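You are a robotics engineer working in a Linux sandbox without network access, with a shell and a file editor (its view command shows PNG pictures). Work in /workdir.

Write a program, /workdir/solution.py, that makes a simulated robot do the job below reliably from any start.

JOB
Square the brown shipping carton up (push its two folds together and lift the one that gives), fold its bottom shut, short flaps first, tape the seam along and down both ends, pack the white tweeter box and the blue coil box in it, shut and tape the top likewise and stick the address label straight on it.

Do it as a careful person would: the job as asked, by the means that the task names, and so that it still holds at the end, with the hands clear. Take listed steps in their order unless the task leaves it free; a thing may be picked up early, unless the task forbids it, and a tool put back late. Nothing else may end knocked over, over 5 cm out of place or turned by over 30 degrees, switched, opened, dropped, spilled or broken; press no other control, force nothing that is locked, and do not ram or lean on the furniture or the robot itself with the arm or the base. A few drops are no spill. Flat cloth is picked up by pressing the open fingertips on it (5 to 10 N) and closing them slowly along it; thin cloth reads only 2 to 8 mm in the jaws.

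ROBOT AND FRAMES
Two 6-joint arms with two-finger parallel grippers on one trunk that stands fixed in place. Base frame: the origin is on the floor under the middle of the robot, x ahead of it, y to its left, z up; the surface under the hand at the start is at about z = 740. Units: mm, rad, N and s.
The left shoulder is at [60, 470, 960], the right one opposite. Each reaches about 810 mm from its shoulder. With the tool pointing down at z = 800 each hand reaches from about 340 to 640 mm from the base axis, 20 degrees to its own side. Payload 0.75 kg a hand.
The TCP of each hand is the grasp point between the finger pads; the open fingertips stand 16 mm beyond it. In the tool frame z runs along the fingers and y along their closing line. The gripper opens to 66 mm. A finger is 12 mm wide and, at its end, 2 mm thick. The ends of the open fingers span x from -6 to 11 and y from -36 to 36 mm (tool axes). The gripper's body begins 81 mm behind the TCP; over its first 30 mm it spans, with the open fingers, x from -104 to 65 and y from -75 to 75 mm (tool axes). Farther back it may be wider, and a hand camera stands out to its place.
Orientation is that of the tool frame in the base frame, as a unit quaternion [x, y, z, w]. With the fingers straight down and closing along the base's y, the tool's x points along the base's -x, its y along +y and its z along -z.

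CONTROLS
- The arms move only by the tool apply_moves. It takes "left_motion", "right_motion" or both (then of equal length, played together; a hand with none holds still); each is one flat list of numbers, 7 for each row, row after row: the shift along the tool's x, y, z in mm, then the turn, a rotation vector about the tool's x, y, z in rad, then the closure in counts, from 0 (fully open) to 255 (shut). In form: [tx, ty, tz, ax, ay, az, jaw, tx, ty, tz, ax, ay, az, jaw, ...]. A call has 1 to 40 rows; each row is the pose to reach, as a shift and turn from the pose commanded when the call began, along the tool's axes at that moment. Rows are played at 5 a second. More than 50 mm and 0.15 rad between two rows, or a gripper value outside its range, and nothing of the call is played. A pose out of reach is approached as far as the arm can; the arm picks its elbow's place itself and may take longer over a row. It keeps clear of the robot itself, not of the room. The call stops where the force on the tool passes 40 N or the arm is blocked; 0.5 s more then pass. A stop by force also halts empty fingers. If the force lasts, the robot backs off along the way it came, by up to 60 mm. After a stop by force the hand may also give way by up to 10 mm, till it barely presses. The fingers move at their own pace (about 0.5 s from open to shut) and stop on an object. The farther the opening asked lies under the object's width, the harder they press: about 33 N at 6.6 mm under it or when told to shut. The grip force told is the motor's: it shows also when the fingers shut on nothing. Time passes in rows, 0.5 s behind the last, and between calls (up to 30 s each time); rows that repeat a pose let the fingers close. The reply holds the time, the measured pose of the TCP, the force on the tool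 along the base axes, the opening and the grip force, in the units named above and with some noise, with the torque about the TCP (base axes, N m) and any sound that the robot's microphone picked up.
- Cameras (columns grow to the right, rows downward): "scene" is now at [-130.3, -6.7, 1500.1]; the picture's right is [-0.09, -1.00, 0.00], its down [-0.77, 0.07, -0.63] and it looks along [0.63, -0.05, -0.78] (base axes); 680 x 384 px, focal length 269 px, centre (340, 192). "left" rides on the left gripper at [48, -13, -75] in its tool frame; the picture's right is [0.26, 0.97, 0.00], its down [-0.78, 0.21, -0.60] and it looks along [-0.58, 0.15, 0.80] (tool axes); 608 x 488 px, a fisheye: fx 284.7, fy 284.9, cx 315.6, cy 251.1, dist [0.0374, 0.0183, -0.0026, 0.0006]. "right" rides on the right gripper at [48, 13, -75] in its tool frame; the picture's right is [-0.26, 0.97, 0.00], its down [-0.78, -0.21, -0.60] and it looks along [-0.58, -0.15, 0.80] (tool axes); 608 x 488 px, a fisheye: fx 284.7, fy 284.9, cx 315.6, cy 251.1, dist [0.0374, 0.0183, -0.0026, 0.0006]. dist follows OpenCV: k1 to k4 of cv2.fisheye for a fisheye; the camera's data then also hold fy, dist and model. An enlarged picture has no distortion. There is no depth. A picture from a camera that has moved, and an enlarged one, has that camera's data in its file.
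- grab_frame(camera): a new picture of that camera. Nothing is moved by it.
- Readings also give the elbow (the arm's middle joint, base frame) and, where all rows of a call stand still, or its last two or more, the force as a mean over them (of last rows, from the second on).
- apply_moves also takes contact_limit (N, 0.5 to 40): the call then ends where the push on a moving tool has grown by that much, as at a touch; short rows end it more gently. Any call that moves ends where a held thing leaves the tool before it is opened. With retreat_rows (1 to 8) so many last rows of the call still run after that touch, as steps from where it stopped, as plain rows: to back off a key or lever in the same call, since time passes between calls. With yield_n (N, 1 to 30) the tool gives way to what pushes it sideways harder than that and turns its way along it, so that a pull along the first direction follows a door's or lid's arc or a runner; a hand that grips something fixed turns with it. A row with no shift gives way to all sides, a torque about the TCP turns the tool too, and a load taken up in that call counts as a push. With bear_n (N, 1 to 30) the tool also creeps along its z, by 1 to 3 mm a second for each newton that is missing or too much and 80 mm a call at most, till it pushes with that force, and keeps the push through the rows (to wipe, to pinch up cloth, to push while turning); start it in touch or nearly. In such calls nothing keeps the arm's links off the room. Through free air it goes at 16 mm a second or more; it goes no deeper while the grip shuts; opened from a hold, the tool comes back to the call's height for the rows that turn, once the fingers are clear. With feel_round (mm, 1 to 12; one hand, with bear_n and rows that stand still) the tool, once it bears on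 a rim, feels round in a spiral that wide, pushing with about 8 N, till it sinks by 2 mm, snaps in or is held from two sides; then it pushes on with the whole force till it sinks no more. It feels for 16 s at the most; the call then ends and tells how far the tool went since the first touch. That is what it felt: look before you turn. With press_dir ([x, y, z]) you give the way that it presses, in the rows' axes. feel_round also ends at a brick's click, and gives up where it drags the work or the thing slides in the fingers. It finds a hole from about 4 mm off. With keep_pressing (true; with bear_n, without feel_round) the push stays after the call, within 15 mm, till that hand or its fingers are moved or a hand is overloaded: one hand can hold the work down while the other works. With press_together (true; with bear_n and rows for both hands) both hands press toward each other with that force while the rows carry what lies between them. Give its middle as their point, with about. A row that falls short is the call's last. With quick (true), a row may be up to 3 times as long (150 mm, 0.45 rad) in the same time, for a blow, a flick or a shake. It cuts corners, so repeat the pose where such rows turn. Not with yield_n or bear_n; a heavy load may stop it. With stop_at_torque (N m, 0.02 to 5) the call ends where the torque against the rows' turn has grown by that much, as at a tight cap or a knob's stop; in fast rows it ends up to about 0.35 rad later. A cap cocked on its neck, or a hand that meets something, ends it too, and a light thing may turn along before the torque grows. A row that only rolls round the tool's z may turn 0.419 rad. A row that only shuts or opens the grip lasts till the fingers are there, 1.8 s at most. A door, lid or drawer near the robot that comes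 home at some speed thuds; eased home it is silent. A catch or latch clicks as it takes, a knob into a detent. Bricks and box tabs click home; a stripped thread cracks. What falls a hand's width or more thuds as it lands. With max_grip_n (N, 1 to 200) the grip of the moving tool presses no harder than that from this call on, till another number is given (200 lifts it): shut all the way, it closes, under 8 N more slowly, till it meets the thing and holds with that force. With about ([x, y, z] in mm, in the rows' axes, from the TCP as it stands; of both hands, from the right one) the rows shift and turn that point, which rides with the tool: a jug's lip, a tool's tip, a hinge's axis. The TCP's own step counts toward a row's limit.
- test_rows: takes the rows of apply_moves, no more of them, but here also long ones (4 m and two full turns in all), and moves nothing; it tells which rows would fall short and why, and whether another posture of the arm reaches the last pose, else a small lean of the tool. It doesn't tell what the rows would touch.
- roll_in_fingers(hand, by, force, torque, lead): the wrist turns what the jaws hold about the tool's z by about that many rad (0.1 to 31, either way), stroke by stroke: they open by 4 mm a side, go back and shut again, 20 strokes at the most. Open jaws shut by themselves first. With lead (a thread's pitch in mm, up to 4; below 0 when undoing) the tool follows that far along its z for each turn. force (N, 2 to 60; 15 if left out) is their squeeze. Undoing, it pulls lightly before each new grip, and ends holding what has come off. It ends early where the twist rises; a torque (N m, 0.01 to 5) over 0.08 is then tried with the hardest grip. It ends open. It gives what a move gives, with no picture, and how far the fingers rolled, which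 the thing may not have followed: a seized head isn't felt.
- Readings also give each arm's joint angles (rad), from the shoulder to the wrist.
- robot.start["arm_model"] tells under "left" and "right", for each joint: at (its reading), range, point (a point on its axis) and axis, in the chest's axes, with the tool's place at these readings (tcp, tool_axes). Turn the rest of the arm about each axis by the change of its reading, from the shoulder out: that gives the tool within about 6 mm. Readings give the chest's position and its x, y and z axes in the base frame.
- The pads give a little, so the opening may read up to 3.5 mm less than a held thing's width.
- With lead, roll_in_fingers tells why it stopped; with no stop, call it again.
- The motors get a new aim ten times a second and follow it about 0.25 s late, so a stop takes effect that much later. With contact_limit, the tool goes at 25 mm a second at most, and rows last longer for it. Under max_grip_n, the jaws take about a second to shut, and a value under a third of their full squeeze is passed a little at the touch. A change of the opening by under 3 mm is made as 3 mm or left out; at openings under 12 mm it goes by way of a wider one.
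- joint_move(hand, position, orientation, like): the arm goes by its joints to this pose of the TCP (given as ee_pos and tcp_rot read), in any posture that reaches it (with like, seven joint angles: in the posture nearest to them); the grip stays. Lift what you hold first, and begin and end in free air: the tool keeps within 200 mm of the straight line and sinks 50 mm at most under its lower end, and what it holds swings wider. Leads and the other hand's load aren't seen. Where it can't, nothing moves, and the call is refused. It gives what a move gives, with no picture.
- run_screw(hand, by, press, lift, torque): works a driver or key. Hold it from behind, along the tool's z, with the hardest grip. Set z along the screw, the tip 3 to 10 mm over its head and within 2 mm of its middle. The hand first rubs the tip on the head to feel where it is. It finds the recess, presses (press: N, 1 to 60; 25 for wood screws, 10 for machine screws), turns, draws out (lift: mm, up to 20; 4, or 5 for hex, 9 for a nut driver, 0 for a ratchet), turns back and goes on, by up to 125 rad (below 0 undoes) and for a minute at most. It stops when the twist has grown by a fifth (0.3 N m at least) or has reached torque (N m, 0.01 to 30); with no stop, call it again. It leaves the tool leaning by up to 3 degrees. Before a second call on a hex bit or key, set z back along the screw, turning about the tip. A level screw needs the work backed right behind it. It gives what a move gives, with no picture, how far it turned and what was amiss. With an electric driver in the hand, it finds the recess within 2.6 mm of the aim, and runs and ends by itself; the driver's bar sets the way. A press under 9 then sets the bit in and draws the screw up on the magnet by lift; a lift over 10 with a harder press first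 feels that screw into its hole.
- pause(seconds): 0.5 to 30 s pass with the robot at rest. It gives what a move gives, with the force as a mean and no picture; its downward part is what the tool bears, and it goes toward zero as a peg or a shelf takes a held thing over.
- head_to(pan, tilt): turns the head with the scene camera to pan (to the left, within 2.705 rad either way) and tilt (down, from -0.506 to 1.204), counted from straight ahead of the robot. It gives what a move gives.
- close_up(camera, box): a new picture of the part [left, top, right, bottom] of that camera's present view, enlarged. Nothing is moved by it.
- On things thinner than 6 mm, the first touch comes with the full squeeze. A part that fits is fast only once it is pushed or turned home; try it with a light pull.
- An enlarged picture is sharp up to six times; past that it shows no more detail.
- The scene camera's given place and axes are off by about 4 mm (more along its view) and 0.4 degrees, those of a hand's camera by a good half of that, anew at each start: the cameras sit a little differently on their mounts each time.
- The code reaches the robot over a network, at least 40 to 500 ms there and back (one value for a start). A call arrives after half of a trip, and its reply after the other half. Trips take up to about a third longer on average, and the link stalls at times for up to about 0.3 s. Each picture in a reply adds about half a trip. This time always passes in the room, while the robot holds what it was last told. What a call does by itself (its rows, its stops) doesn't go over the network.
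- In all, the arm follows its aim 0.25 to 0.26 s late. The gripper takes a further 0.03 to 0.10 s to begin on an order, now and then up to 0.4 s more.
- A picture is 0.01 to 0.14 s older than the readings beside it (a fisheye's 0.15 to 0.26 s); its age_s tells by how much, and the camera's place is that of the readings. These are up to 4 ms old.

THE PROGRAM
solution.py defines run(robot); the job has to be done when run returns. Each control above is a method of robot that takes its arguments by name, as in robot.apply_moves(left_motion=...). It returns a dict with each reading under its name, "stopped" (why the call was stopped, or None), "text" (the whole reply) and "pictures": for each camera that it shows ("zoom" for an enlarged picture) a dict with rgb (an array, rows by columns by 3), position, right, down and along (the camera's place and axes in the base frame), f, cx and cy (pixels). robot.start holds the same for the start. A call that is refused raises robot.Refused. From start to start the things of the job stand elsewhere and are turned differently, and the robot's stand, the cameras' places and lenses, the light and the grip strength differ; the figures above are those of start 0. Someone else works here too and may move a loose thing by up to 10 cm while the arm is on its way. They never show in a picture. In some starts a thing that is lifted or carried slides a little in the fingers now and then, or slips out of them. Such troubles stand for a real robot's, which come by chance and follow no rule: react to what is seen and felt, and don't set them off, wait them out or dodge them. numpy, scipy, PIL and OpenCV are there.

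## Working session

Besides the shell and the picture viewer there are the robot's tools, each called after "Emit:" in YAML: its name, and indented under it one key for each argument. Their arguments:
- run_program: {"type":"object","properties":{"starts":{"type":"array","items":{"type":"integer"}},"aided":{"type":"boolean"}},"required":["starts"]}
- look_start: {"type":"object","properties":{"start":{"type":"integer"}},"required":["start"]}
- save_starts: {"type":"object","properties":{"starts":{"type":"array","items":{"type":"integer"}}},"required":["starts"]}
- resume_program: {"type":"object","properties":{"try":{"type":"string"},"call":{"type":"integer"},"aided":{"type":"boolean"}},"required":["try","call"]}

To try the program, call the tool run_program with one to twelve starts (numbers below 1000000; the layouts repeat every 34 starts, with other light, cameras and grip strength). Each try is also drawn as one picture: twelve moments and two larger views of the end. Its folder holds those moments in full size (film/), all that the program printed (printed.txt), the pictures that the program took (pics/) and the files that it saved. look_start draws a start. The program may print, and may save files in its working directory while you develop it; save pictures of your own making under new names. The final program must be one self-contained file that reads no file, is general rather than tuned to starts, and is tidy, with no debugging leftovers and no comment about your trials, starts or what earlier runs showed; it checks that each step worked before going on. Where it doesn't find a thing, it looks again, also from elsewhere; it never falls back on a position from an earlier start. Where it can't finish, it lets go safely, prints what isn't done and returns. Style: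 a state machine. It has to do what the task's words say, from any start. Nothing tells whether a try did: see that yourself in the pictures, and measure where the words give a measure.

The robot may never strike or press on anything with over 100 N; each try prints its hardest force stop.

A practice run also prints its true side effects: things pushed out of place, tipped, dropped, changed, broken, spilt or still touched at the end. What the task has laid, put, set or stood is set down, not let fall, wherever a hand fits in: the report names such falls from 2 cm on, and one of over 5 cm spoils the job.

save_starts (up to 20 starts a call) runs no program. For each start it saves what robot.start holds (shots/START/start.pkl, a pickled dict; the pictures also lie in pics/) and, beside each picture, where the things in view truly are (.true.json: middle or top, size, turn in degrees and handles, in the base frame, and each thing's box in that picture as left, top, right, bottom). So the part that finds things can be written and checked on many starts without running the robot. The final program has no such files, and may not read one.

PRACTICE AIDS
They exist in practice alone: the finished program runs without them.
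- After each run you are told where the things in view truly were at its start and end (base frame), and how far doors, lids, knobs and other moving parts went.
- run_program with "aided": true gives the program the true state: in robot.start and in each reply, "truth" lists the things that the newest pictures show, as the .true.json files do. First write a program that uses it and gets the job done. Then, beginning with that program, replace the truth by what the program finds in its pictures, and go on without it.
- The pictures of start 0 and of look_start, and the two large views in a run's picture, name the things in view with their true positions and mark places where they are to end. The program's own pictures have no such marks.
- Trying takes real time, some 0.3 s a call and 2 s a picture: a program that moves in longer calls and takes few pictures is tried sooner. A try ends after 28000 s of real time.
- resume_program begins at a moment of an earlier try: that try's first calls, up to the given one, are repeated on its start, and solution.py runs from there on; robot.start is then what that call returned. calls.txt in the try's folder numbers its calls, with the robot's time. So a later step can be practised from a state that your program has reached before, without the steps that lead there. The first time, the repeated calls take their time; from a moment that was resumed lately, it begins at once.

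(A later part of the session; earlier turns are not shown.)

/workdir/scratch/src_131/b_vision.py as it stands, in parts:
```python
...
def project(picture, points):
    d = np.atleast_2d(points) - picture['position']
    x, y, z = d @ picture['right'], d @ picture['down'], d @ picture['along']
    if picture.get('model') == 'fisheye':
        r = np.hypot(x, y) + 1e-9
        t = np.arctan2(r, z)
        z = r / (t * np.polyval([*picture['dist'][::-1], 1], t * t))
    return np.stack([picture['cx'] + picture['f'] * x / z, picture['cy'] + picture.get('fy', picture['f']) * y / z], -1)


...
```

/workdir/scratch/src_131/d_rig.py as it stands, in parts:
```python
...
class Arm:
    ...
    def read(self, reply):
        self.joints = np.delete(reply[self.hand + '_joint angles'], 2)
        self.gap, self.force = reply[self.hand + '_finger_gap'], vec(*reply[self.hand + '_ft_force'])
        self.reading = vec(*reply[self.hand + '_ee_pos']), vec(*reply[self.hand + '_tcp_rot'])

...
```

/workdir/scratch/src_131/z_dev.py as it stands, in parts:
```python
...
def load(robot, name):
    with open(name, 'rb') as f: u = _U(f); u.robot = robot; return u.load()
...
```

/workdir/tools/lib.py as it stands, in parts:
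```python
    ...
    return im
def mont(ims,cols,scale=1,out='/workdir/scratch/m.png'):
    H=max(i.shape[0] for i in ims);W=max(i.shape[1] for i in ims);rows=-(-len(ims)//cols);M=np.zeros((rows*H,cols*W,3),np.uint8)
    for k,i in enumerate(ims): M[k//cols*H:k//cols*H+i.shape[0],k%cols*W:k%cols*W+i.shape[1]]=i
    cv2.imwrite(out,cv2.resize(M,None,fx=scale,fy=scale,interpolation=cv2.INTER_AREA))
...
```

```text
truly, at the start (base frame, mm): brown shipping carton middle [409.0, -287.0, 742.0], turned -69.0 degrees; white tweeter box middle [334.0, 41.0, 769.0], turned -103.0 degrees; brown shipping carton inside top [367.0, -303.0, 818.0], turned -69.0 degrees; blue coil box middle [317.0, -48.0, 765.0], turned -99.0 degrees; address label middle [473.0, 86.0, 815.0], turned -89.0 degrees; orange parts tray middle [326.0, -3.0, 746.0], turned -101.0 degrees; label feeder middle [499.0, 86.0, 777.0], turned -89.0 degrees; brown shipping carton back bottom flap middle [381.0, -459.0, 751.0], turned to 0.0 degrees (shut 90.0, open 0.0); brown shipping carton front bottom flap middle [326.0, -319.0, 742.0], turned to 0.0 degrees (shut 90.0, open 0.0); brown shipping carton back wall middle [464.0, -427.0, 751.0], turned to 178.0 degrees (shut 90.0, open 0.0); brown shipping carton left bottom flap middle [317.0, -285.0, 748.0], turned to 0.0 degrees (shut 90.0, open 0.0); brown shipping carton left wall middle [396.0, -254.0, 748.0], turned to 2.0 degrees (shut 90.0, open 0.0); brown shipping carton left top flap middle [475.0, -223.0, 748.0], turned to 0.0 degrees (shut 90.0, open 0.0); brown shipping carton back top flap middle [546.0, -394.0, 751.0], turned to 0.0 degrees (shut 90.0, open 0.0); brown shipping carton front top flap middle [492.0, -255.0, 742.0],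 turned to 0.0 degrees (shut 90.0, open 0.0); red tape gun middle [399.0, -646.0, 769.0], turned 6.0 degrees
truly, at the end (base frame, mm): brown shipping carton middle [427.0, -228.0, 792.0], turned -100.0 degrees; address label middle [327.0, -211.0, 845.0], turned 169.0 degrees; red tape gun middle [399.0, -644.0, 769.0], turned 6.0 degrees; orange parts tray middle [328.0, 0.0, 746.0], turned -100.0 degrees; label feeder middle [499.0, 86.0, 777.0], turned -89.0 degrees; brown shipping carton left wall middle [370.0, -105.0, 792.0], turned to 89.4 degrees (shut 90.0, open 0.0); brown shipping carton left top flap middle [364.0, -143.0, 839.0], turned to 90.0 degrees (shut 90.0, open 0.0)
truly, parts that move: brown shipping carton back bottom flap turns from 90 (shut) to 0 (open) degrees: 0 at the start, -26.4 to 90.3 on the way, 90 at the end; brown shipping carton front bottom flap turns from 90 (shut) to 0 (open) degrees: 0 at the start, 0 to 90.3 on the way, 90 at the end; brown shipping carton back wall turns from 90 (shut) to 0 (open) degrees: 178 at the start, 45 to 178 on the way, 90.6 at the end; brown shipping carton left bottom flap turns from 90 (shut) to 0 (open) degrees: 0 at the start, 0 to 159.1 on the way, 89.7 at the end; brown shipping carton left wall turns from 90 (shut) to 0 (open) degrees: 2 at the start, 2 to 135 on the way, 89.4 at the end; brown shipping carton left top flap turns from 90 (shut) to 0 (open) degrees: 0 at the start, 0 to 156.7 on the way, 90 at the end; brown shipping carton back top flap turns from 90 (shut) to 0 (open) degrees: 0 at the start, -30 to 90.3 on the way, 90.3 at the end; brown shipping carton front top flap turns from 90 (shut) to 0 (open) degrees: 0 at the start, -2.2 to 90.3 on the way, 90.2 at the end
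The job is done.

start 276: the program ran to its end; ended at 720 s after 379 calls; force stops 0; side effects: none; picture: runs/138_start276/film.png
truly, at the start (base frame, mm): brown shipping carton middle [342.0, -371.0, 742.0], turned -65.0 degrees; white tweeter box middle [304.0, -81.0, 769.0], turned 77.0 degrees; brown shipping carton inside top [301.0, -390.0, 818.0], turned -65.0 degrees; blue coil box middle [322.0, 7.0, 765.0], turned 81.0 degrees; address label middle [461.0, -99.0, 815.0], turned -80.0 degrees; orange parts tray middle [313.0, -37.0, 746.0], turned 79.0 degrees; label feeder middle [487.0, -94.0, 777.0], turned -80.0 degrees; brown shipping carton left wall middle [327.0, -340.0, 748.0], turned to 2.0 degrees (shut 90.0, open 0.0); brown shipping carton back wall middle [405.0, -507.0, 751.0], turned to 178.0 degrees (shut 90.0, open 0.0); brown shipping carton front bottom flap middle [261.0, -409.0, 742.0], turned to 0.0 degrees (shut 90.0, open 0.0); brown shipping carton left bottom flap middle [250.0, -376.0, 748.0], turned to 0.0 degrees (shut 90.0, open 0.0); brown shipping carton front top flap middle [422.0, -334.0, 742.0], turned to 0.0 degrees (shut 90.0, open 0.0); brown shipping carton back bottom flap middle [325.0, -545.0, 751.0], turned to 0.0 degrees (shut 90.0, open 0.0); brown shipping carton left top flap middle [403.0, -304.0, 748.0], turned to 0.0 degrees (shut 90.0, open 0.0); brown shipping carton back top flap middle [486.0, -469.0, 751.0], turned to 0.0 degrees (shut 90.0, open 0.0); red tape gun middle [345.0, -723.0, 769.0], turned 5.0 degrees
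truly, at the end (base frame, mm): brown shipping carton middle [274.0, -268.0, 866.0], turned -89.0 degrees; white tweeter box middle [305.0, -69.0, 769.0], turned 82.0 degrees; brown shipping carton inside top [351.0, -267.0, 911.0], turned -89.0 degrees; blue coil box middle [323.0, 12.0, 765.0], turned 80.0 degrees; address label middle [462.0, -98.0, 815.0], turned -80.0 degrees; red tape gun middle [345.0, -723.0, 769.0], turned 5.0 degrees; brown shipping carton right bottom flap middle [352.0, -384.0, 951.0], turned to 0.6 degrees (shut 90.0, open 0.0); orange parts tray middle [313.0, -31.0, 746.0], turned 78.0 degrees; brown shipping carton right wall middle [352.0, -384.0, 866.0], turned to 85.7 degrees (shut 90.0, open 0.0); brown shipping carton left bottom flap middle [349.0, -161.0, 951.0], turned to 0.9 degrees (shut 90.0, open 0.0); brown shipping carton left wall middle [349.0, -160.0, 866.0], turned to 85.7 degrees (shut 90.0, open 0.0)
truly, parts that move: brown shipping carton left wall turns from 90 (shut) to 0 (open) degrees: 2 at the start, 2 to 135 on the way, 85.7 at the end; brown shipping carton back wall turns from 90 (shut) to 0 (open) degrees: 178 at the start, 45 to 178 on the way, 94.3 at the end; brown shipping carton front bottom flap turns from 90 (shut) to 0 (open) degrees: 0 at the start, -12.1 to 3.4 on the way, -11.7 at the end; brown shipping carton left bottom flap turns from 90 (shut) to 0 (open) degrees: 0 at the start, 0 to 1 on the way, 0.9 at the end; brown shipping carton front top flap turns from 90 (shut) to 0 (open) degrees: 0 at the start, 0 to 1.7 on the way, 1.3 at the end; brown shipping carton back bottom flap turns from 90 (shut) to 0 (open) degrees: 0 at the start, -32.2 to 0 on the way, -13.5 at the end; brown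 shipping carton left top flap turns from 90 (shut) to 0 (open) degrees: 0 at the start, 0 to 9.6 on the way, 1.4 at the end; brown shipping carton back top flap turns from 90 (shut) to 0 (open) degrees: 0 at the start, -4.5 to 0.6 on the way, 0.3 at the end
fold_short: there is no room to move the carton
fold_short: there is no room to move the carton
fold_short: there is no room to move the carton
fold_short: there is no room to move the carton
fold_short: there is no room to move the carton
fold_short: there is no room to move the carton
fold_short: there is no room to move the carton
fold_short: there is no room to move the carton
Not done: shut the bottom, pack the boxes, shut the top, stick the label on straight.

start 277: the program ran to its end; ended at 2770 s after 1342 calls; force stops 0; side effects: none; picture: runs/138_start277/film.png
truly, at the start (base frame, mm): brown shipping carton middle [470.0, -226.0, 742.0], turned -53.0 degrees; white tweeter box middle [432.0, 103.0, 769.0], turned -88.0 degrees; brown shipping carton inside top [435.0, -253.0, 818.0], turned -53.0 degrees; blue coil box middle [438.0, 14.0, 765.0], turned -84.0 degrees; address label middle [584.0, 92.0, 815.0], turned -118.0 degrees; brown shipping carton left bottom flap middle [381.0, -249.0, 748.0], turned to 0.0 degrees (shut 90.0, open 0.0); brown shipping carton front bottom flap middle [399.0, -279.0, 742.0], turned to 0.0 degrees (shut 90.0, open 0.0); brown shipping carton left wall middle [449.0, -198.0, 748.0], turned to 2.0 degrees (shut 90.0, open 0.0); brown shipping carton left top flap middle [517.0, -147.0, 748.0], turned to 0.0 degrees (shut 90.0, open 0.0); brown shipping carton front top flap middle [541.0, -173.0, 742.0], turned to 0.0 degrees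 (shut 90.0, open 0.0); brown shipping carton back bottom flap middle [489.0, -400.0, 751.0], turned to 0.0 degrees (shut 90.0, open 0.0); orange parts tray middle [435.0, 59.0, 746.0], turned -86.0 degrees; brown shipping carton back wall middle [560.0, -346.0, 751.0], turned to 178.0 degrees (shut 90.0, open 0.0); brown shipping carton back top flap middle [631.0, -293.0, 751.0], turned to 0.0 degrees (shut 90.0, open 0.0); label feeder middle [607.0, 79.0, 777.0], turned -118.0 degrees
truly, at the end (base frame, mm): brown shipping carton middle [446.0, -185.0, 792.0], turned -93.0 degrees; address label middle [343.0, -181.0, 845.0], turned 177.0 degrees; lid middle [-30.0, -730.0, 973.0], turned 90.0 degrees; spray can middle [-30.0, -730.0, 889.0], turned 90.0 degrees; orange parts tray middle [439.0, 58.0, 746.0], turned -87.0 degrees; brown shipping carton left wall middle [375.0, -70.0, 792.0], turned to 88.8 degrees (shut 90.0, open 0.0); brown shipping carton left top flap middle [374.0, -108.0, 839.0], turned to 89.8 degrees (shut 90.0, open 0.0); red tape gun middle [584.0, -657.0, 769.0], turned -2.0 degrees; glue bottle middle [-30.0, -930.0, 887.0], turned -180.0 degrees
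truly, parts that move: brown shipping carton left bottom flap turns from 90 (shut) to 0 (open) degrees: 0 at the start, 0 to 157.8 on the way, 89.7 at the end; brown shipping carton front bottom flap turns from 90 (shut) to 0 (open) degrees: 0 at the start, 0 to 90.3 on the way, 90 at the end; brown shipping carton left wall turns from 90 (shut) to 0 (open) degrees: 2 at the start, 2 to 135 on the way, 88.8 at the end; brown shipping carton left top flap turns from 90 (shut) to 0 (open) degrees: 0 at the start, -0.9 to 156.9 on the way, 89.8 at the end; brown shipping carton front top flap turns from 90 (shut) to 0 (open) degrees: 0 at the start, -1.4 to 90.3 on the way, 90 at the end; brown shipping carton back bottom flap turns from 90 (shut) to 0 (open) degrees: 0 at the start, -28.7 to 90.3 on the way, 90 at the end; brown shipping carton back wall turns from 90 (shut) to 0 (open) degrees: 178 at the start, 45 to 178 on the way, 91.2 at the end; brown shipping carton back top flap turns from 90 (shut) to 0 (open) degrees: 0 at the start, -23 to 90.3 on the way, 90.2 at the end
push_open: the fold does not give
push_open: the fold does not give
push_open: the fold does not give
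check_tape: the seam is not taped
check_tape: the seam is not taped
check_tape: the seam is not taped
check_tape: the seam is not taped
The job is done.

start 278: the program ran to its end; ended at 2011 s after 880 calls; force stops 0; side effects: none; picture: runs/138_start278/film.png
truly, at the start (base frame, mm): brown shipping carton middle [436.0, -279.0, 742.0], turned -93.0 degrees; white tweeter box middle [407.0, 59.0, 769.0], turned -96.0 degrees; brown shipping carton inside top [391.0, -277.0, 818.0], turned -93.0 degrees; blue coil box middle [401.0, -31.0, 765.0], turned -92.0 degrees; address label middle [547.0, 42.0, 815.0], turned -82.0 degrees; brown shipping carton left bottom flap middle [353.0, -239.0, 748.0], turned to 0.0 degrees (shut 90.0, open 0.0); brown shipping carton front bottom flap middle [347.0, -274.0, 742.0], turned to 0.0 degrees (shut 90.0, open 0.0); brown shipping carton left wall middle [438.0, -244.0, 748.0], turned to 2.0 degrees (shut 90.0, open 0.0); brown shipping carton back bottom flap middle [338.0, -423.0, 751.0], turned to 0.0 degrees (shut 90.0, open 0.0); brown shipping carton back wall middle [427.0, -429.0, 751.0], turned to 178.0 degrees (shut 90.0, open 0.0); brown shipping carton left top flap middle [523.0, -249.0, 748.0], turned to 0.0 degrees (shut 90.0, open 0.0); brown shipping carton front top flap middle [525.0, -285.0, 742.0], turned to 0.0 degrees (shut 90.0, open 0.0); brown shipping carton back top flap middle [516.0, -434.0, 751.0], turned to 0.0 degrees (shut 90.0, open 0.0); orange parts tray middle [404.0, 14.0, 746.0], turned -94.0 degrees; label feeder middle [573.0, 45.0, 777.0], turned -82.0 degrees; carton leaflet middle [778.0, -282.0, 873.0], turned -83.0 degrees
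truly, at the end (base frame, mm): brown shipping carton middle [433.0, -191.0, 792.0], turned -94.0 degrees; address label middle [332.0, -182.0, 845.0], turned 176.0 degrees; red tape gun middle [465.0, -699.0, 769.0], turned 23.0 degrees; lid middle [-80.0, -730.0, 973.0], turned 90.0 degrees; orange parts tray middle [403.0, 21.0, 746.0], turned -95.0 degrees; brown shipping carton left wall middle [364.0, -73.0, 792.0], turned to 90.3 degrees (shut 90.0, open 0.0); brown shipping carton left top flap middle [361.0, -111.0, 839.0], turned to 90.0 degrees (shut 90.0, open 0.0); spray can middle [-80.0, -730.0, 889.0], turned 90.0 degrees
truly, parts that move: brown shipping carton left bottom flap turns from 90 (shut) to 0 (open) degrees: 0 at the start, 0 to 163.1 on the way, 89.7 at the end; brown shipping carton front bottom flap turns from 90 (shut) to 0 (open) degrees: 0 at the start, 0 to 90.3 on the way, 90 at the end; brown shipping carton left wall turns from 90 (shut) to 0 (open) degrees: 2 at the start, 2 to 135 on the way, 90.3 at the end; brown shipping carton back bottom flap turns from 90 (shut) to 0 (open) degrees: 0 at the start, -30.3 to 90.3 on the way, 90 at the end; brown shipping carton back wall turns from 90 (shut) to 0 (open) degrees: 178 at the start, 45 to 178 on the way, 89.7 at the end; brown shipping carton left top flap turns from 90 (shut) to 0 (open) degrees: 0 at the start, 0 to 156.9 on the way, 90 at the end; brown shipping carton front top flap turns from 90 (shut) to 0 (open) degrees: 0 at the start, -2.3 to 90.5 on the way, 90.1 at the end; brown shipping carton back top flap turns from 90 (shut) to 0 (open) degrees: 0 at the start, -31.6 to 90.3 on the way, 90.3 at the end
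The job is done.

start 279: the program ran to its end; ended at 1852 s after 857 calls; force stops 0; side effects: none; picture: runs/138_start279/film.png
truly, at the start (base frame, mm): brown shipping carton middle [397.0, -307.0, 742.0], turned -58.0 degrees; white tweeter box middle [357.0, -45.0, 769.0], turned 101.0 degrees; brown shipping carton inside top [359.0, -330.0, 818.0], turned -58.0 degrees; blue coil box middle [337.0, 43.0, 765.0], turned 105.0 degrees; address label middle [509.0, 70.0, 815.0], turned -110.0 degrees; orange parts tray middle [347.0, -1.0, 746.0], turned 103.0 degrees; brown shipping carton back bottom flap middle [399.0, -481.0, 751.0], turned to 0.0 degrees (shut 90.0, open 0.0); brown shipping carton back wall middle [475.0, -435.0, 751.0], turned to 178.0 degrees (shut 90.0, open 0.0); brown shipping carton front bottom flap middle [321.0, -353.0, 742.0], turned to 0.0 degrees (shut 90.0, open 0.0); brown shipping carton left bottom flap middle [306.0, -321.0, 748.0], turned to 0.0 degrees (shut 90.0, open 0.0); label feeder middle [534.0, 61.0, 777.0], turned -110.0 degrees; brown shipping carton left wall middle [378.0, -277.0, 748.0], turned to 2.0 degrees (shut 90.0, open 0.0); brown shipping carton left top flap middle [451.0, -232.0, 748.0], turned to 0.0 degrees (shut 90.0, open 0.0); brown shipping carton back top flap middle [551.0, -388.0, 751.0], turned to 0.0 degrees (shut 90.0, open 0.0); brown shipping carton front top flap middle [472.0, -260.0, 742.0], turned to 0.0 degrees (shut 90.0, open 0.0); red tape gun middle [461.0, -681.0, 769.0], turned 17.0 degrees
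truly, at the end (base frame, mm): brown shipping carton middle [429.0, -219.0, 792.0], turned -89.0 degrees; address label middle [327.0, -221.0, 845.0], turned -179.0 degrees; red tape gun middle [459.0, -681.0, 769.0], turned 17.0 degrees; orange parts tray middle [345.0, 0.0, 746.0], turned 105.0 degrees; brown shipping carton left wall middle [351.0, -109.0, 792.0], turned to 88.6 degrees (shut 90.0, open 0.0); label feeder middle [534.0, 61.0, 777.0], turned -110.0 degrees; lid middle [-130.0, -730.0, 973.0], turned 90.0 degrees; brown shipping carton left top flap middle [352.0, -147.0, 839.0], turned to 90.0 degrees (shut 90.0, open 0.0)
truly, parts that move: brown shipping carton back bottom flap turns from 90 (shut) to 0 (open) degrees: 0 at the start, -29.6 to 90.3 on the way, 90 at the end; brown shipping carton back wall turns from 90 (shut) to 0 (open) degrees: 178 at the start, 45 to 178 on the way, 91.4 at the end; brown shipping carton front bottom flap turns from 90 (shut) to 0 (open) degrees: 0 at the start, 0 to 90.3 on the way, 90 at the end; brown shipping carton left bottom flap turns from 90 (shut) to 0 (open) degrees: 0 at the start, 0 to 153.7 on the way, 89.7 at the end; brown shipping carton left wall turns from 90 (shut) to 0 (open) degrees: 2 at the start, 2 to 135 on the way, 88.6 at the end; brown shipping carton left top flap turns from 90 (shut) to 0 (open) degrees: 0 at the start, 0 to 158.9 on the way, 90 at the end; brown shipping carton back top flap turns from 90 (shut) to 0 (open) degrees: 0 at the start, -30.7 to 90.3 on the way, 90.3 at the end; brown shipping carton front top flap turns from 90 (shut) to 0 (open) degrees: 0 at the start, -4 to 90.3 on the way, 90.2 at the end
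The job is done.
```

View /workdir/runs/138_start277/film.png

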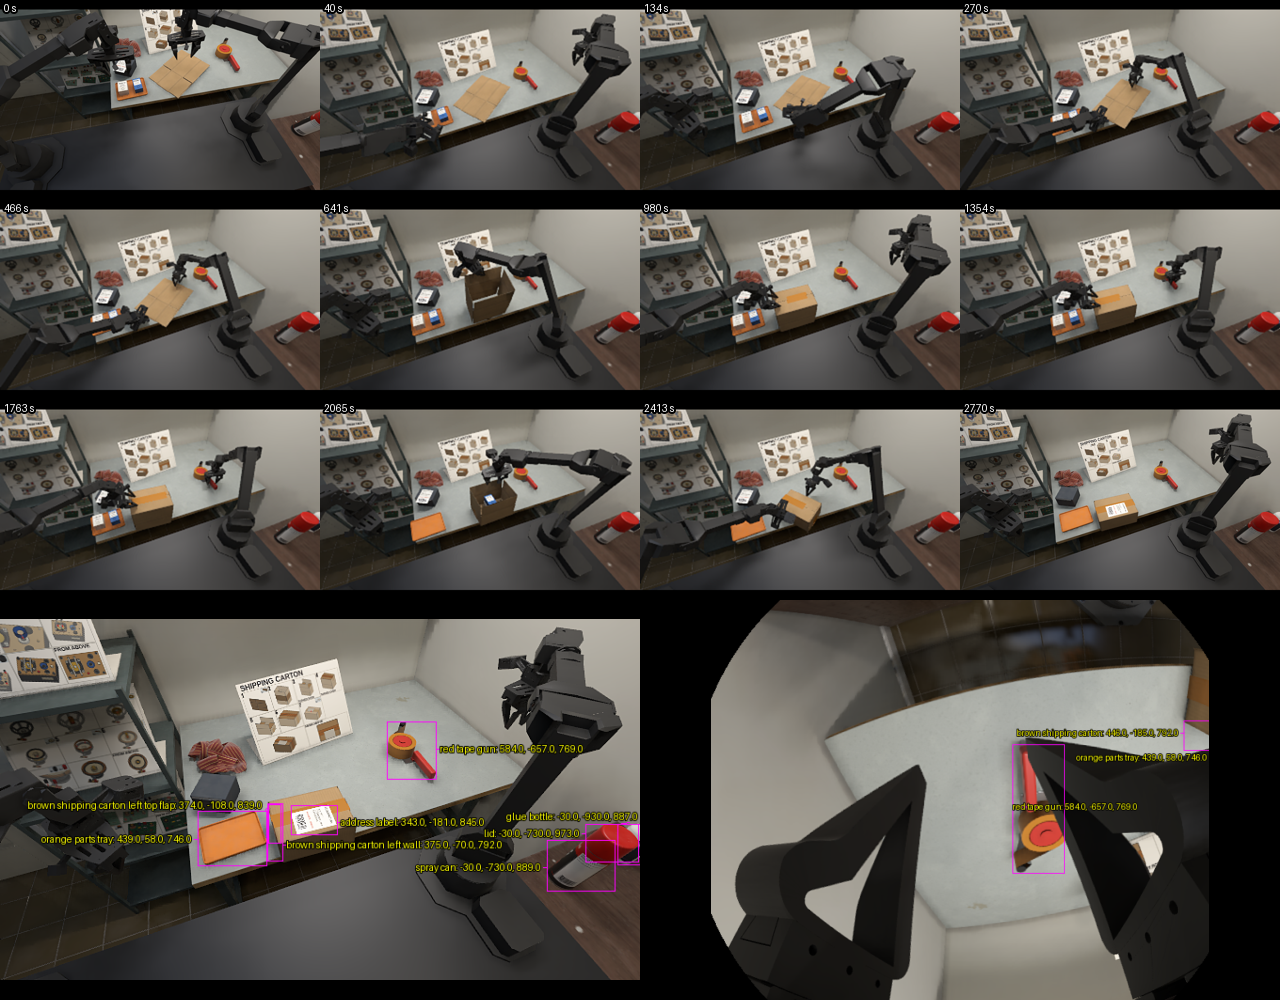

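```bash
cd /workdir; cp solution.py scratch/solution_138.py; cp -r src scratch/src_138; ls runs/138_start277/film | head -20; ls runs/138_start277/pics | grep -c png; ls runs/138_start277/pics | grep right.png | tr '\n' ' '; cat tools/mont.py
```

```text
00_0s.png
01_40s.png
02_134s.png
03_270s.png
04_466s.png
05_641s.png
06_980s.png
07_1354s.png
08_1763s.png
09_2065s.png
10_2413s.png
11_2770s.png
395
000_right.png 050_right.png 053_right.png 057_right.png 060_right.png 063_right.png 067_right.png 070_right.png 1013_right.png 1031_right.png 1070_right.png 1089_right.png 1104_right.png 113_right.png 1146_right.png 1157_right.png 1161_right.png 1164_right.png 1167_right.png 1171_right.png 1174_right.png 1184_right.png 1192_right.png 1211_right.png 1235_right.png 1256_right.png 1291_right.png 1302_right.png 1306_right.png 1309_right.png 1312_right.png 1317_right.png 1320_right.png 1329_right.png 133_right.png 1348_right.png 1350_right.png 1356_right.png 190_right.png 242_right.png 294_right.png 350_right.png 381_right.png 403_right.png 419_right.png 445_right.png 490_right.png 500_right.png 505_right.png 508_right.png 511_right.png 515_right.png 518_right.png 528_right.png 553_right.png 564_right.png 568_right.png 571_right.png 574_right.png 579_right.png 582_right.png 591_right.png 601_right.png 622_right.png 642_right.png 664_right.png 698_right.png 708_right.png 712_right.png 715_right.png 718_right.png 722_right.png 725_right.png 735_right.png 760_right.png 772_right.png 776_right.png 779_right.png 782_right.png 786_right.png 789_right.png 798_right.png 826_right.png 837_right.png 841_right.png 844_right.png 848_right.png 852_right.png 855_right.png 864_right.png 889_right.png 900_right.png 904_right.png 907_right.png 910_right.png 914_right.png 917_right.png 927_right.png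 936_right.png 961_right.png import sys
from PIL import Image, ImageDraw
# usage: mont.py out cols scale files...
out=sys.argv[1]; cols=int(sys.argv[2]); sc=float(sys.argv[3]); fs=sys.argv[4:]
ims=[Image.open(f).convert('RGB') for f in fs]
ims=[i.resize((int(i.width*sc),int(i.height*sc)),Image.LANCZOS) for i in ims]
w=max(i.width for i in ims);h=max(i.height for i in ims)
W=Image.new('RGB',(w*cols,h*((len(ims)+cols-1)//cols)))
for k,i in enumerate(ims):
    ImageDraw.Draw(i).text((3,3),fs[k].split('/')[-1],fill=(255,255,0))
    W.paste(i,(k%cols*w,k//cols*h))
W.save(out)
```

```bash
cd /workdir; cat > tools/tapes.py <<'E'
"""tapes.py RUN... : the tape-check pictures of each run in a row"""
import sys,glob,json,cv2,numpy as np,re
rows=[]
for r in sys.argv[1:]:
    calls=open(r+'/calls.txt').read()
    fs=sorted(glob.glob(r+'/pics/*_right.json'),key=lambda f:int(f.split('/')[-1].split('_')[0]));ims=[];prev=None
    for f in fs:
        c=json.load(open(f));p,a=np.array(c['position']),np.array(c['along']);n=int(f.split('/')[-1].split('_')[0])
        if n>200 and 0.35<a[1]<0.62 and a[2]<-0.75 and p[1]<-400 and 0.85<abs(c['right'][0]) and (abs(p[2]-1008)<14 or abs(p[2]-1083)<14):
            im=cv2.imread(f.replace('.json','.png'))[20:270,150:450].copy();cv2.putText(im,'%s:%d'%(r[-3:],n),(2,12),0,0.45,(0,255,255));ims.append(im)
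        if '-v' in sys.argv: print(n,p.round(),a.round(2))
    for k in range(0,len(ims),5): rows.append(np.hstack(ims[k:k+5]+[np.zeros((250,300,3),np.uint8)]*(5-len(ims[k:k+5]))))
cv2.imwrite('/workdir/scratch/m.png',np.vstack(rows))
E
python3 - <<'E'
import json
for n in (528,591,1184,1329,1348):
    c=json.load(open(f'/workdir/runs/138_start277/pics/{n}_right.json'));print(n,[round(x) for x in c['position']],[round(x,2) for x in c['along']],[round(x,2) for x in c['right']])
E
```

```text
528 [352, -435, 1079] [0.18, 0.65, -0.74] [-0.96, 0.27, 0.01]
591 [340, -427, 1079] [0.2, 0.64, -0.74] [-0.95, 0.31, 0.01]
1184 [341, -452, 1003] [0.22, 0.65, -0.73] [-0.94, 0.34, 0.01]
1329 [342, -452, 1006] [0.21, 0.65, -0.74] [-0.95, 0.31, 0.0]
1348 [320, -452, 1007] [0.2, 0.65, -0.73] [-0.95, 0.31, 0.01]
```

```bash
cd /workdir; sed -i 's/0.35<a\[1\]<0.62 and a\[2\]<-0.75 and p\[1\]<-400 and 0.85<abs(c\[.right.\]\[0\])/0.55<a[1]<0.72 and -0.8<a[2]<-0.68 and p[1]<-360 and c["right"][0]<-0.75/; s/\[20:270,150:450\]/[110:360,170:470]/' tools/tapes.py; python3 tools/tapes.py runs/138_start277 runs/138_start270 runs/138_start268
```

```text
(no output)
```

View /workdir/scratch/m.png

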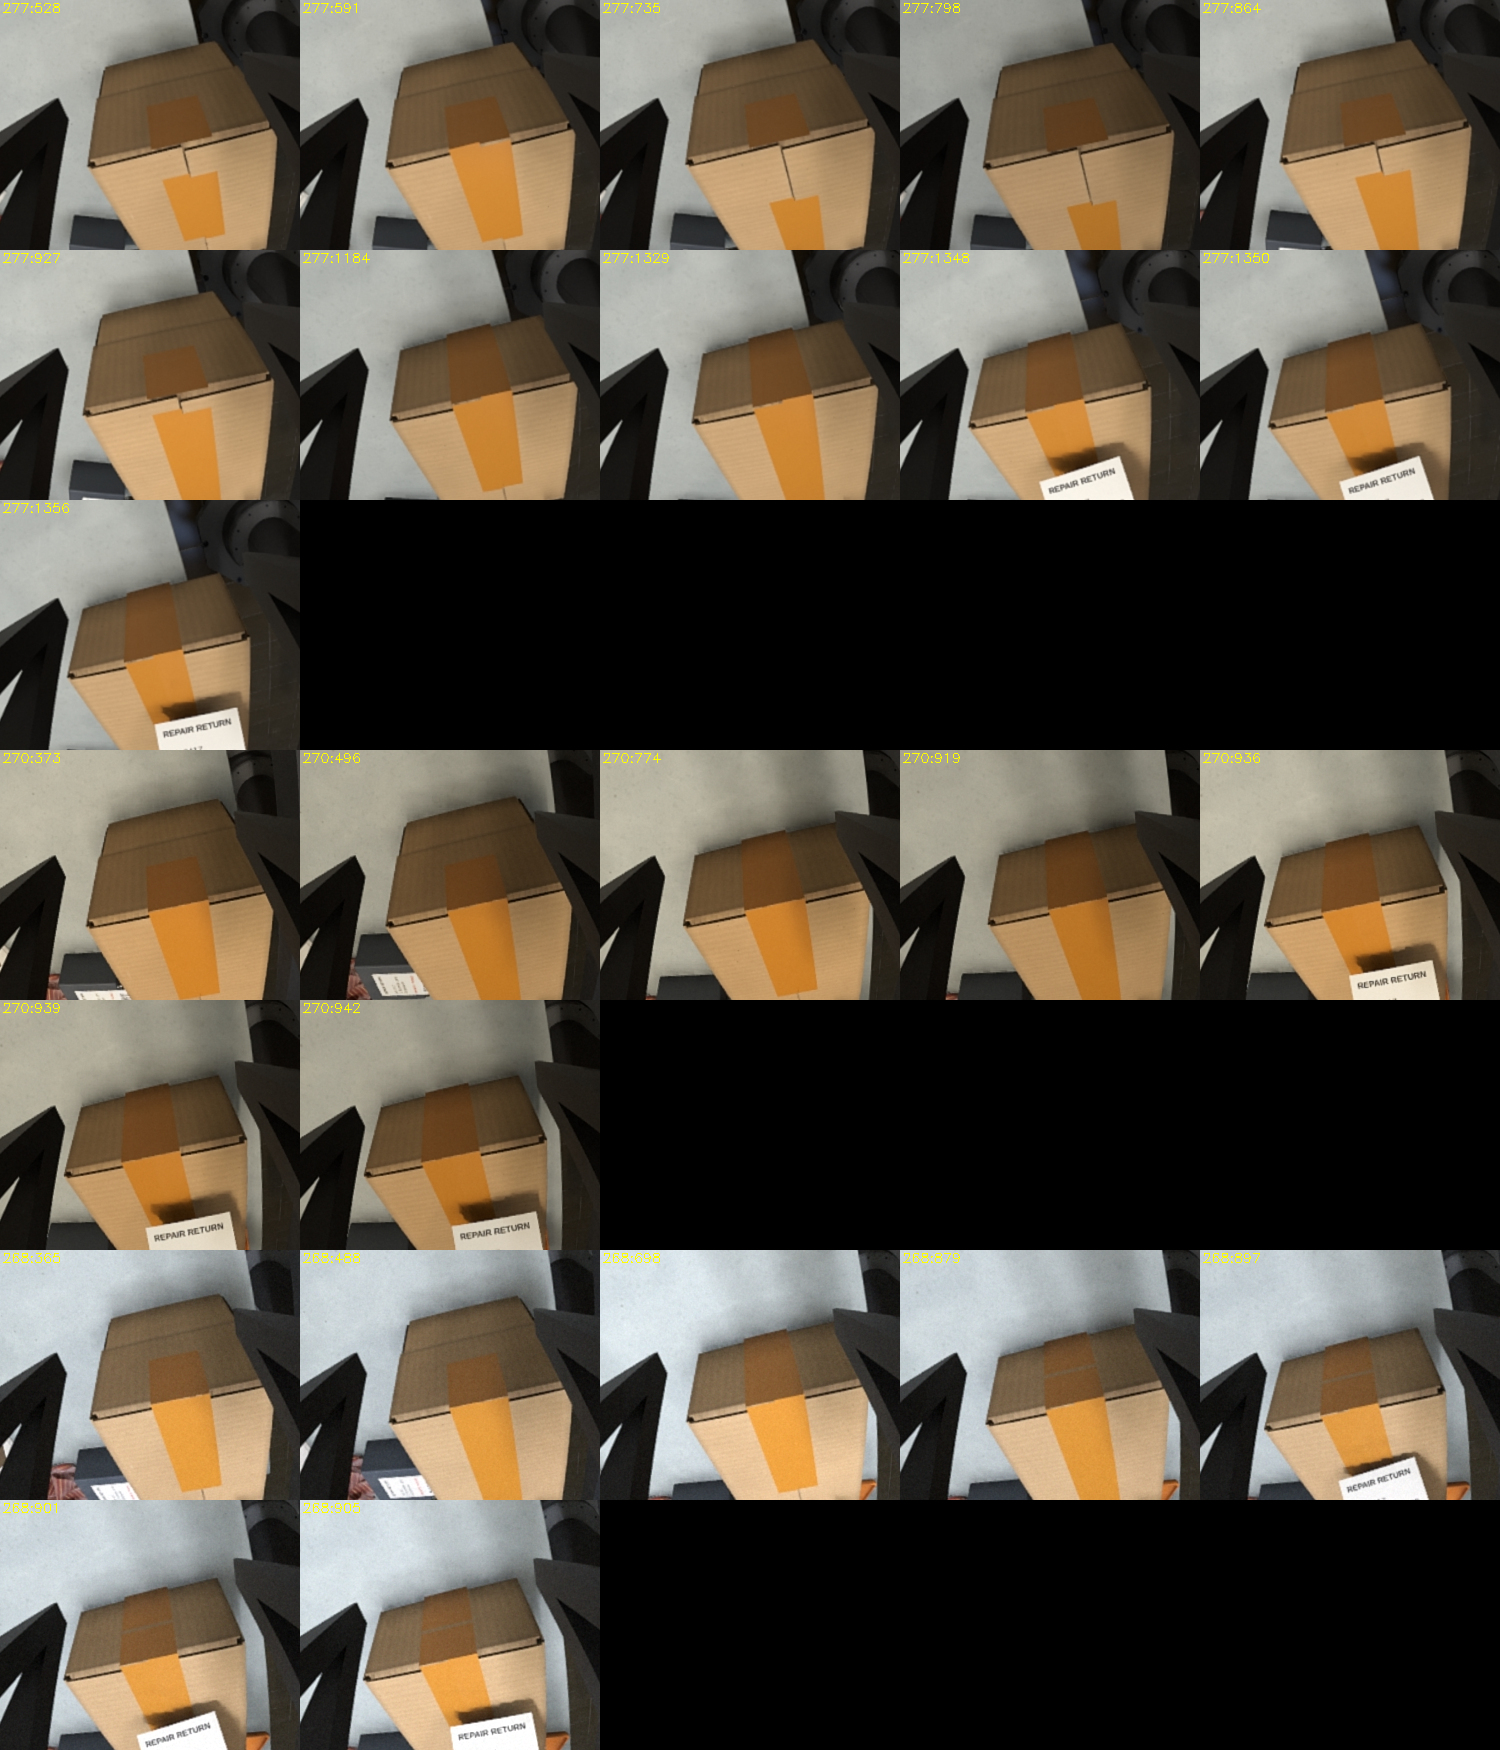

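```bash
cd /workdir; python3 - <<'E'
s=open('tools/tapes.py').read()
s=s.replace("    for k in range(0,len(ims),5): rows.append(np.hstack(ims[k:k+5]+[np.zeros((250,300,3),np.uint8)]*(5-len(ims[k:k+5]))))\ncv2.imwrite('/workdir/scratch/m.png',np.vstack(rows))",
"    rows+=ims[:-3] if 'done.' in open(r+'/printed.txt').read() else ims\nrows=[cv2.resize(i,(186,155),interpolation=cv2.INTER_AREA) for i in rows];rows+=[rows[0]*0]*(-len(rows)%8)\ncv2.imwrite('/workdir/scratch/m.png',np.vstack([np.hstack(rows[k:k+8]) for k in range(0,len(rows),8)]))").replace("0,0.45,(0,255,255))","0,0.6,(0,0,255),2)").replace("(2,12)","(2,16)")
open('tools/tapes.py','w').write(s)
E
python3 tools/tapes.py runs/138_start{269,271,272,273,274,275,278,279}
```

```text
(no output)
```

View /workdir/scratch/m.png

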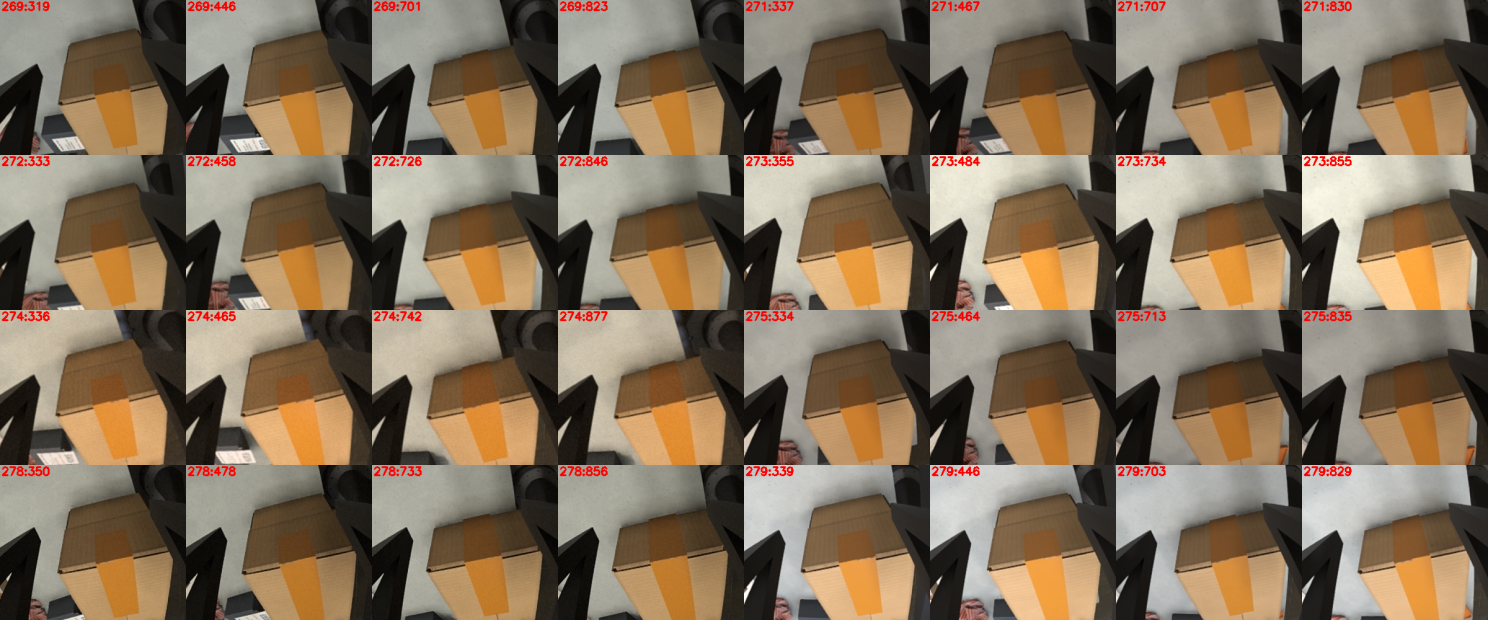

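```bash
cd /workdir; sed -n 40,200p tools/lib.py; cat tools/mock.py; grep -n "^def best" -A32 src/a_geometry.py; grep -n "^def ease" -B22 -A10 src/a_geometry.py
```

```text
    V={}
    for k,nm in ((CARTON,'C'),(PARTS_TRAY,'orange parts tray'),('white','white tweeter box'),('blue','blue coil box'),(TAPE_GUN,'red tape gun'),(FEEDER,'address label')):
        if nm in T:
            c=vec(*T[nm]['centre']);y=T[nm]['yaw']
            if k==CARTON: c=c+75*heading(y)
            if k==TAPE_GUN: c=vec(*T[nm]['handles'][0])
            if k==FEEDER: y+=90
            V[k]=vec(c[0],c[1],y)
    return V
def models(): return {CARTON:flat_carton,PARTS_TRAY:tray,'white':functools.partial(box,'white'),'blue':functools.partial(box,'blue'),TAPE_GUN:resting_gun,FEEDER:feeder}
def fitin(im,W,H):
    s=min(W/im.shape[1],H/im.shape[0]);return cv2.resize(im,None,fx=s,fy=s,interpolation=cv2.INTER_AREA)
lying_gun=resting_gun
import types as _t
class _U(pickle.Unpickler):
    def persistent_load(s,k): return None if k=='ROBOT' else globals()[k]
def rundir(r): return sorted(_g.glob('/workdir/runs/%s*'%r))[-1]
def loadfit(r,n):
    thing,pics,others,f=_U(open('%s/fit%s.pkl'%(rundir(r),n),'rb')).load()
    for p in pics: p['rgb']=cv2.imdecode(p['rgb'],1);p.setdefault('cast',colour_cast({'rgb':cv2.imread('%s/pics/000_%s.png'%(rundir(r),p['camera']))[:,:,::-1].copy()}) if os.path.exists(rundir(r)+'/pics/000_scene.png') else 0.03)
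    return thing,pics,others,f
def loadjob(r,n): return _U(open('%s/m%s.pkl'%(rundir(r),n),'rb')).load()
def why(hand,poses):
    """what limits a path"""
    worst=(1e9,)
    for i,(a,b) in enumerate(zip(poses,poses[1:])):
        for p in filled([a,b]):
            q,w,pts=inverse(hand,p),wrist(hand,p),hull(p)
            c={**{'q%dlo'%(k+1):np.degrees(q-LOWEST)[k] for k in range(6)},**{'q%dhi'%(k+1):np.degrees(HIGHEST-q)[k] for k in range(6)},'rad':(np.hypot(w[0],w[1])-175)/3,'plat':(np.maximum(pts[:,0]-PLATFORM[0],pts[:,2]-PLATFORM[2]).min()-5)/3}
            k=min(c,key=c.get);worst=min(worst,(c[k],k,i))
    return '%3.0f %s@%d'%worst
LAY=pickle.load(open('/workdir/scratch/layouts.pkl','rb'))
def scene_of(n,away=True):
    V,edges=LAY[n];sc=Scene(None);sc.things.update({k:Thing(m,V[k]) for k,m in models().items()});sc.front,sc.left,sc.back=edges;pl=Planner(sc)
    if away:
        t=sc.things[PARTS_TRAY].values.copy();d=pl.tray_away(t)-t
        for k in (PARTS_TRAY,*BOXES): sc.things[k].values=sc.things[k].values+d
    return sc,pl
def F(v): return ','.join('%.0f' % x for x in np.ravel(v))
"""kinematic dry run of solution.py: python3 tools/mock.py START..."""
import sys,pickle,runpy,json,os,glob,numpy as np
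from scipy.spatial.transform import Rotation as Rot
G=runpy.run_path('/workdir/solution.py');forward,inverse,Pose,HANDS=[G[k] for k in ('forward','inverse','Pose','HANDS')]
class Mock:
    mock=True
    class Refused(Exception): pass
    def __init__(s,n):
        s.number=n;s.start=pickle.load(open(f'/workdir/shots/{n}/start.pkl','rb'));s.st=dict(s.start);s.n=0;s.rows=0;s.pics=0;s.st['stopped']=None
    def out(s): s.n+=1;return dict(s.st)
    def apply_moves(s,**k):
        for h in HANDS:
            if h+'_motion' in k:
                r=np.array(k[h+'_motion']).reshape(-1,7);P=forward(h,np.delete(s.st[h+'_joint angles'],2));x=r[-1]
                assert len(r)<=40 and (r[:,6]>=0).all() and (r[:,6]<=255).all()
                assert np.linalg.norm(np.diff(np.vstack([[0]*3,r[:,:3]]),axis=0),axis=1).max()<50
                s.st[h+'_joint angles']=list(np.insert(inverse(h,Pose(P.place+P.axes@x[:3],P.axes@Rot.from_rotvec(x[3:6]).as_matrix())),2,0));s.st[h+'_finger_gap']=66*(1-x[6]/255)
        s.rows+=len(r);return s.out()
    def joint_move(s,**k): return s.out()
    def pause(s,**k): return s.out()
    head_to=pause
    def grab_frame(s,**k): s.pics+=1;return s.out()
    def close_up(s,**k): r=s.grab_frame();r['pictures']={'zoom':r['pictures']['scene']};return r
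os.chdir('/workdir/scratch')
for n in (sys.argv[1:] if sys.argv[1]!='all' else range(34)):
    m=Mock(int(n));G['run'](m);print('mock',n,'calls',m.n,'rows',m.rows,'pics',m.pics)
228:def best(options, rating, enough=8.0):
229-    """The first option that is rated well enough, else the best one; with its rating."""
230-    found = (-np.inf, None)
231-    for option in options:
232-        found = max(found, (rating(option), option), key=lambda rated: rated[0])
233-        if found[0] >= enough:
234-            break
235-    return found
236-
237-
238-def choose(options, rating, what, enough=8.0):
239-    rated, option = best(options, rating, enough)
240-    check(rated > 0, f'there is no room to {what}')
241-    return option
242-
243-
244-def least(ratings):
245-    """The lowest of the ratings; those after a bad one are not worked out."""
246-    lowest = np.inf
247-    for rating in ratings:
248-        lowest = min(lowest, rating)
249-        if lowest < 0:
250-            break
251-    return lowest
196-def room(hand, pose):
197-    """The room, in degrees or steps of 3 mm, that is left to the joints' ends and to the robot's own body."""
198-    q, w, points = inverse(hand, pose), wrist(hand, pose), hull(pose)
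199-    joints = np.degrees(min((q - LOWEST).min(), (HIGHEST - q).min()))
200-    platform = np.maximum(points[:, 0] - PLATFORM[0], points[:, 2] - PLATFORM[2]).min() - 5
201-    return min(joints, (np.hypot(w[0], w[1]) - 175) / 3, platform / 3)
202-
203-
204-def filled(poses):
205-    """The poses, with more of them between."""
206-    path = poses[:1]
207-    for a, b in zip(poses, poses[1:]):
208-        n = steps(a, b, 40, 0.2)
209-        path += [between(a, b, k / n) for k in range(1, n + 1)]
210-    return path
211-
212-
213-def swept(plan):
214-    """The grippers' outermost points along a plan, which gives each hand a list of poses."""
215-    return np.vstack([hull(pose) for poses in plan.values() for pose in filled(poses)])
216-
217-
218:def ease(plan):
219-    """The least room along a plan; below 0 it can't be played."""
220-    least = np.inf
221-    for hand, poses in plan.items():
222-        path = filled(poses)
223-        jump = np.abs(np.diff([inverse(hand, p) for p in path + path[-1:]], axis=0)).max()
224-        least = min(least, min(room(hand, p) for p in path), 100 * (1.2 - jump))
225-    return least
226-
227-
228-def best(options, rating, enough=8.0):
```

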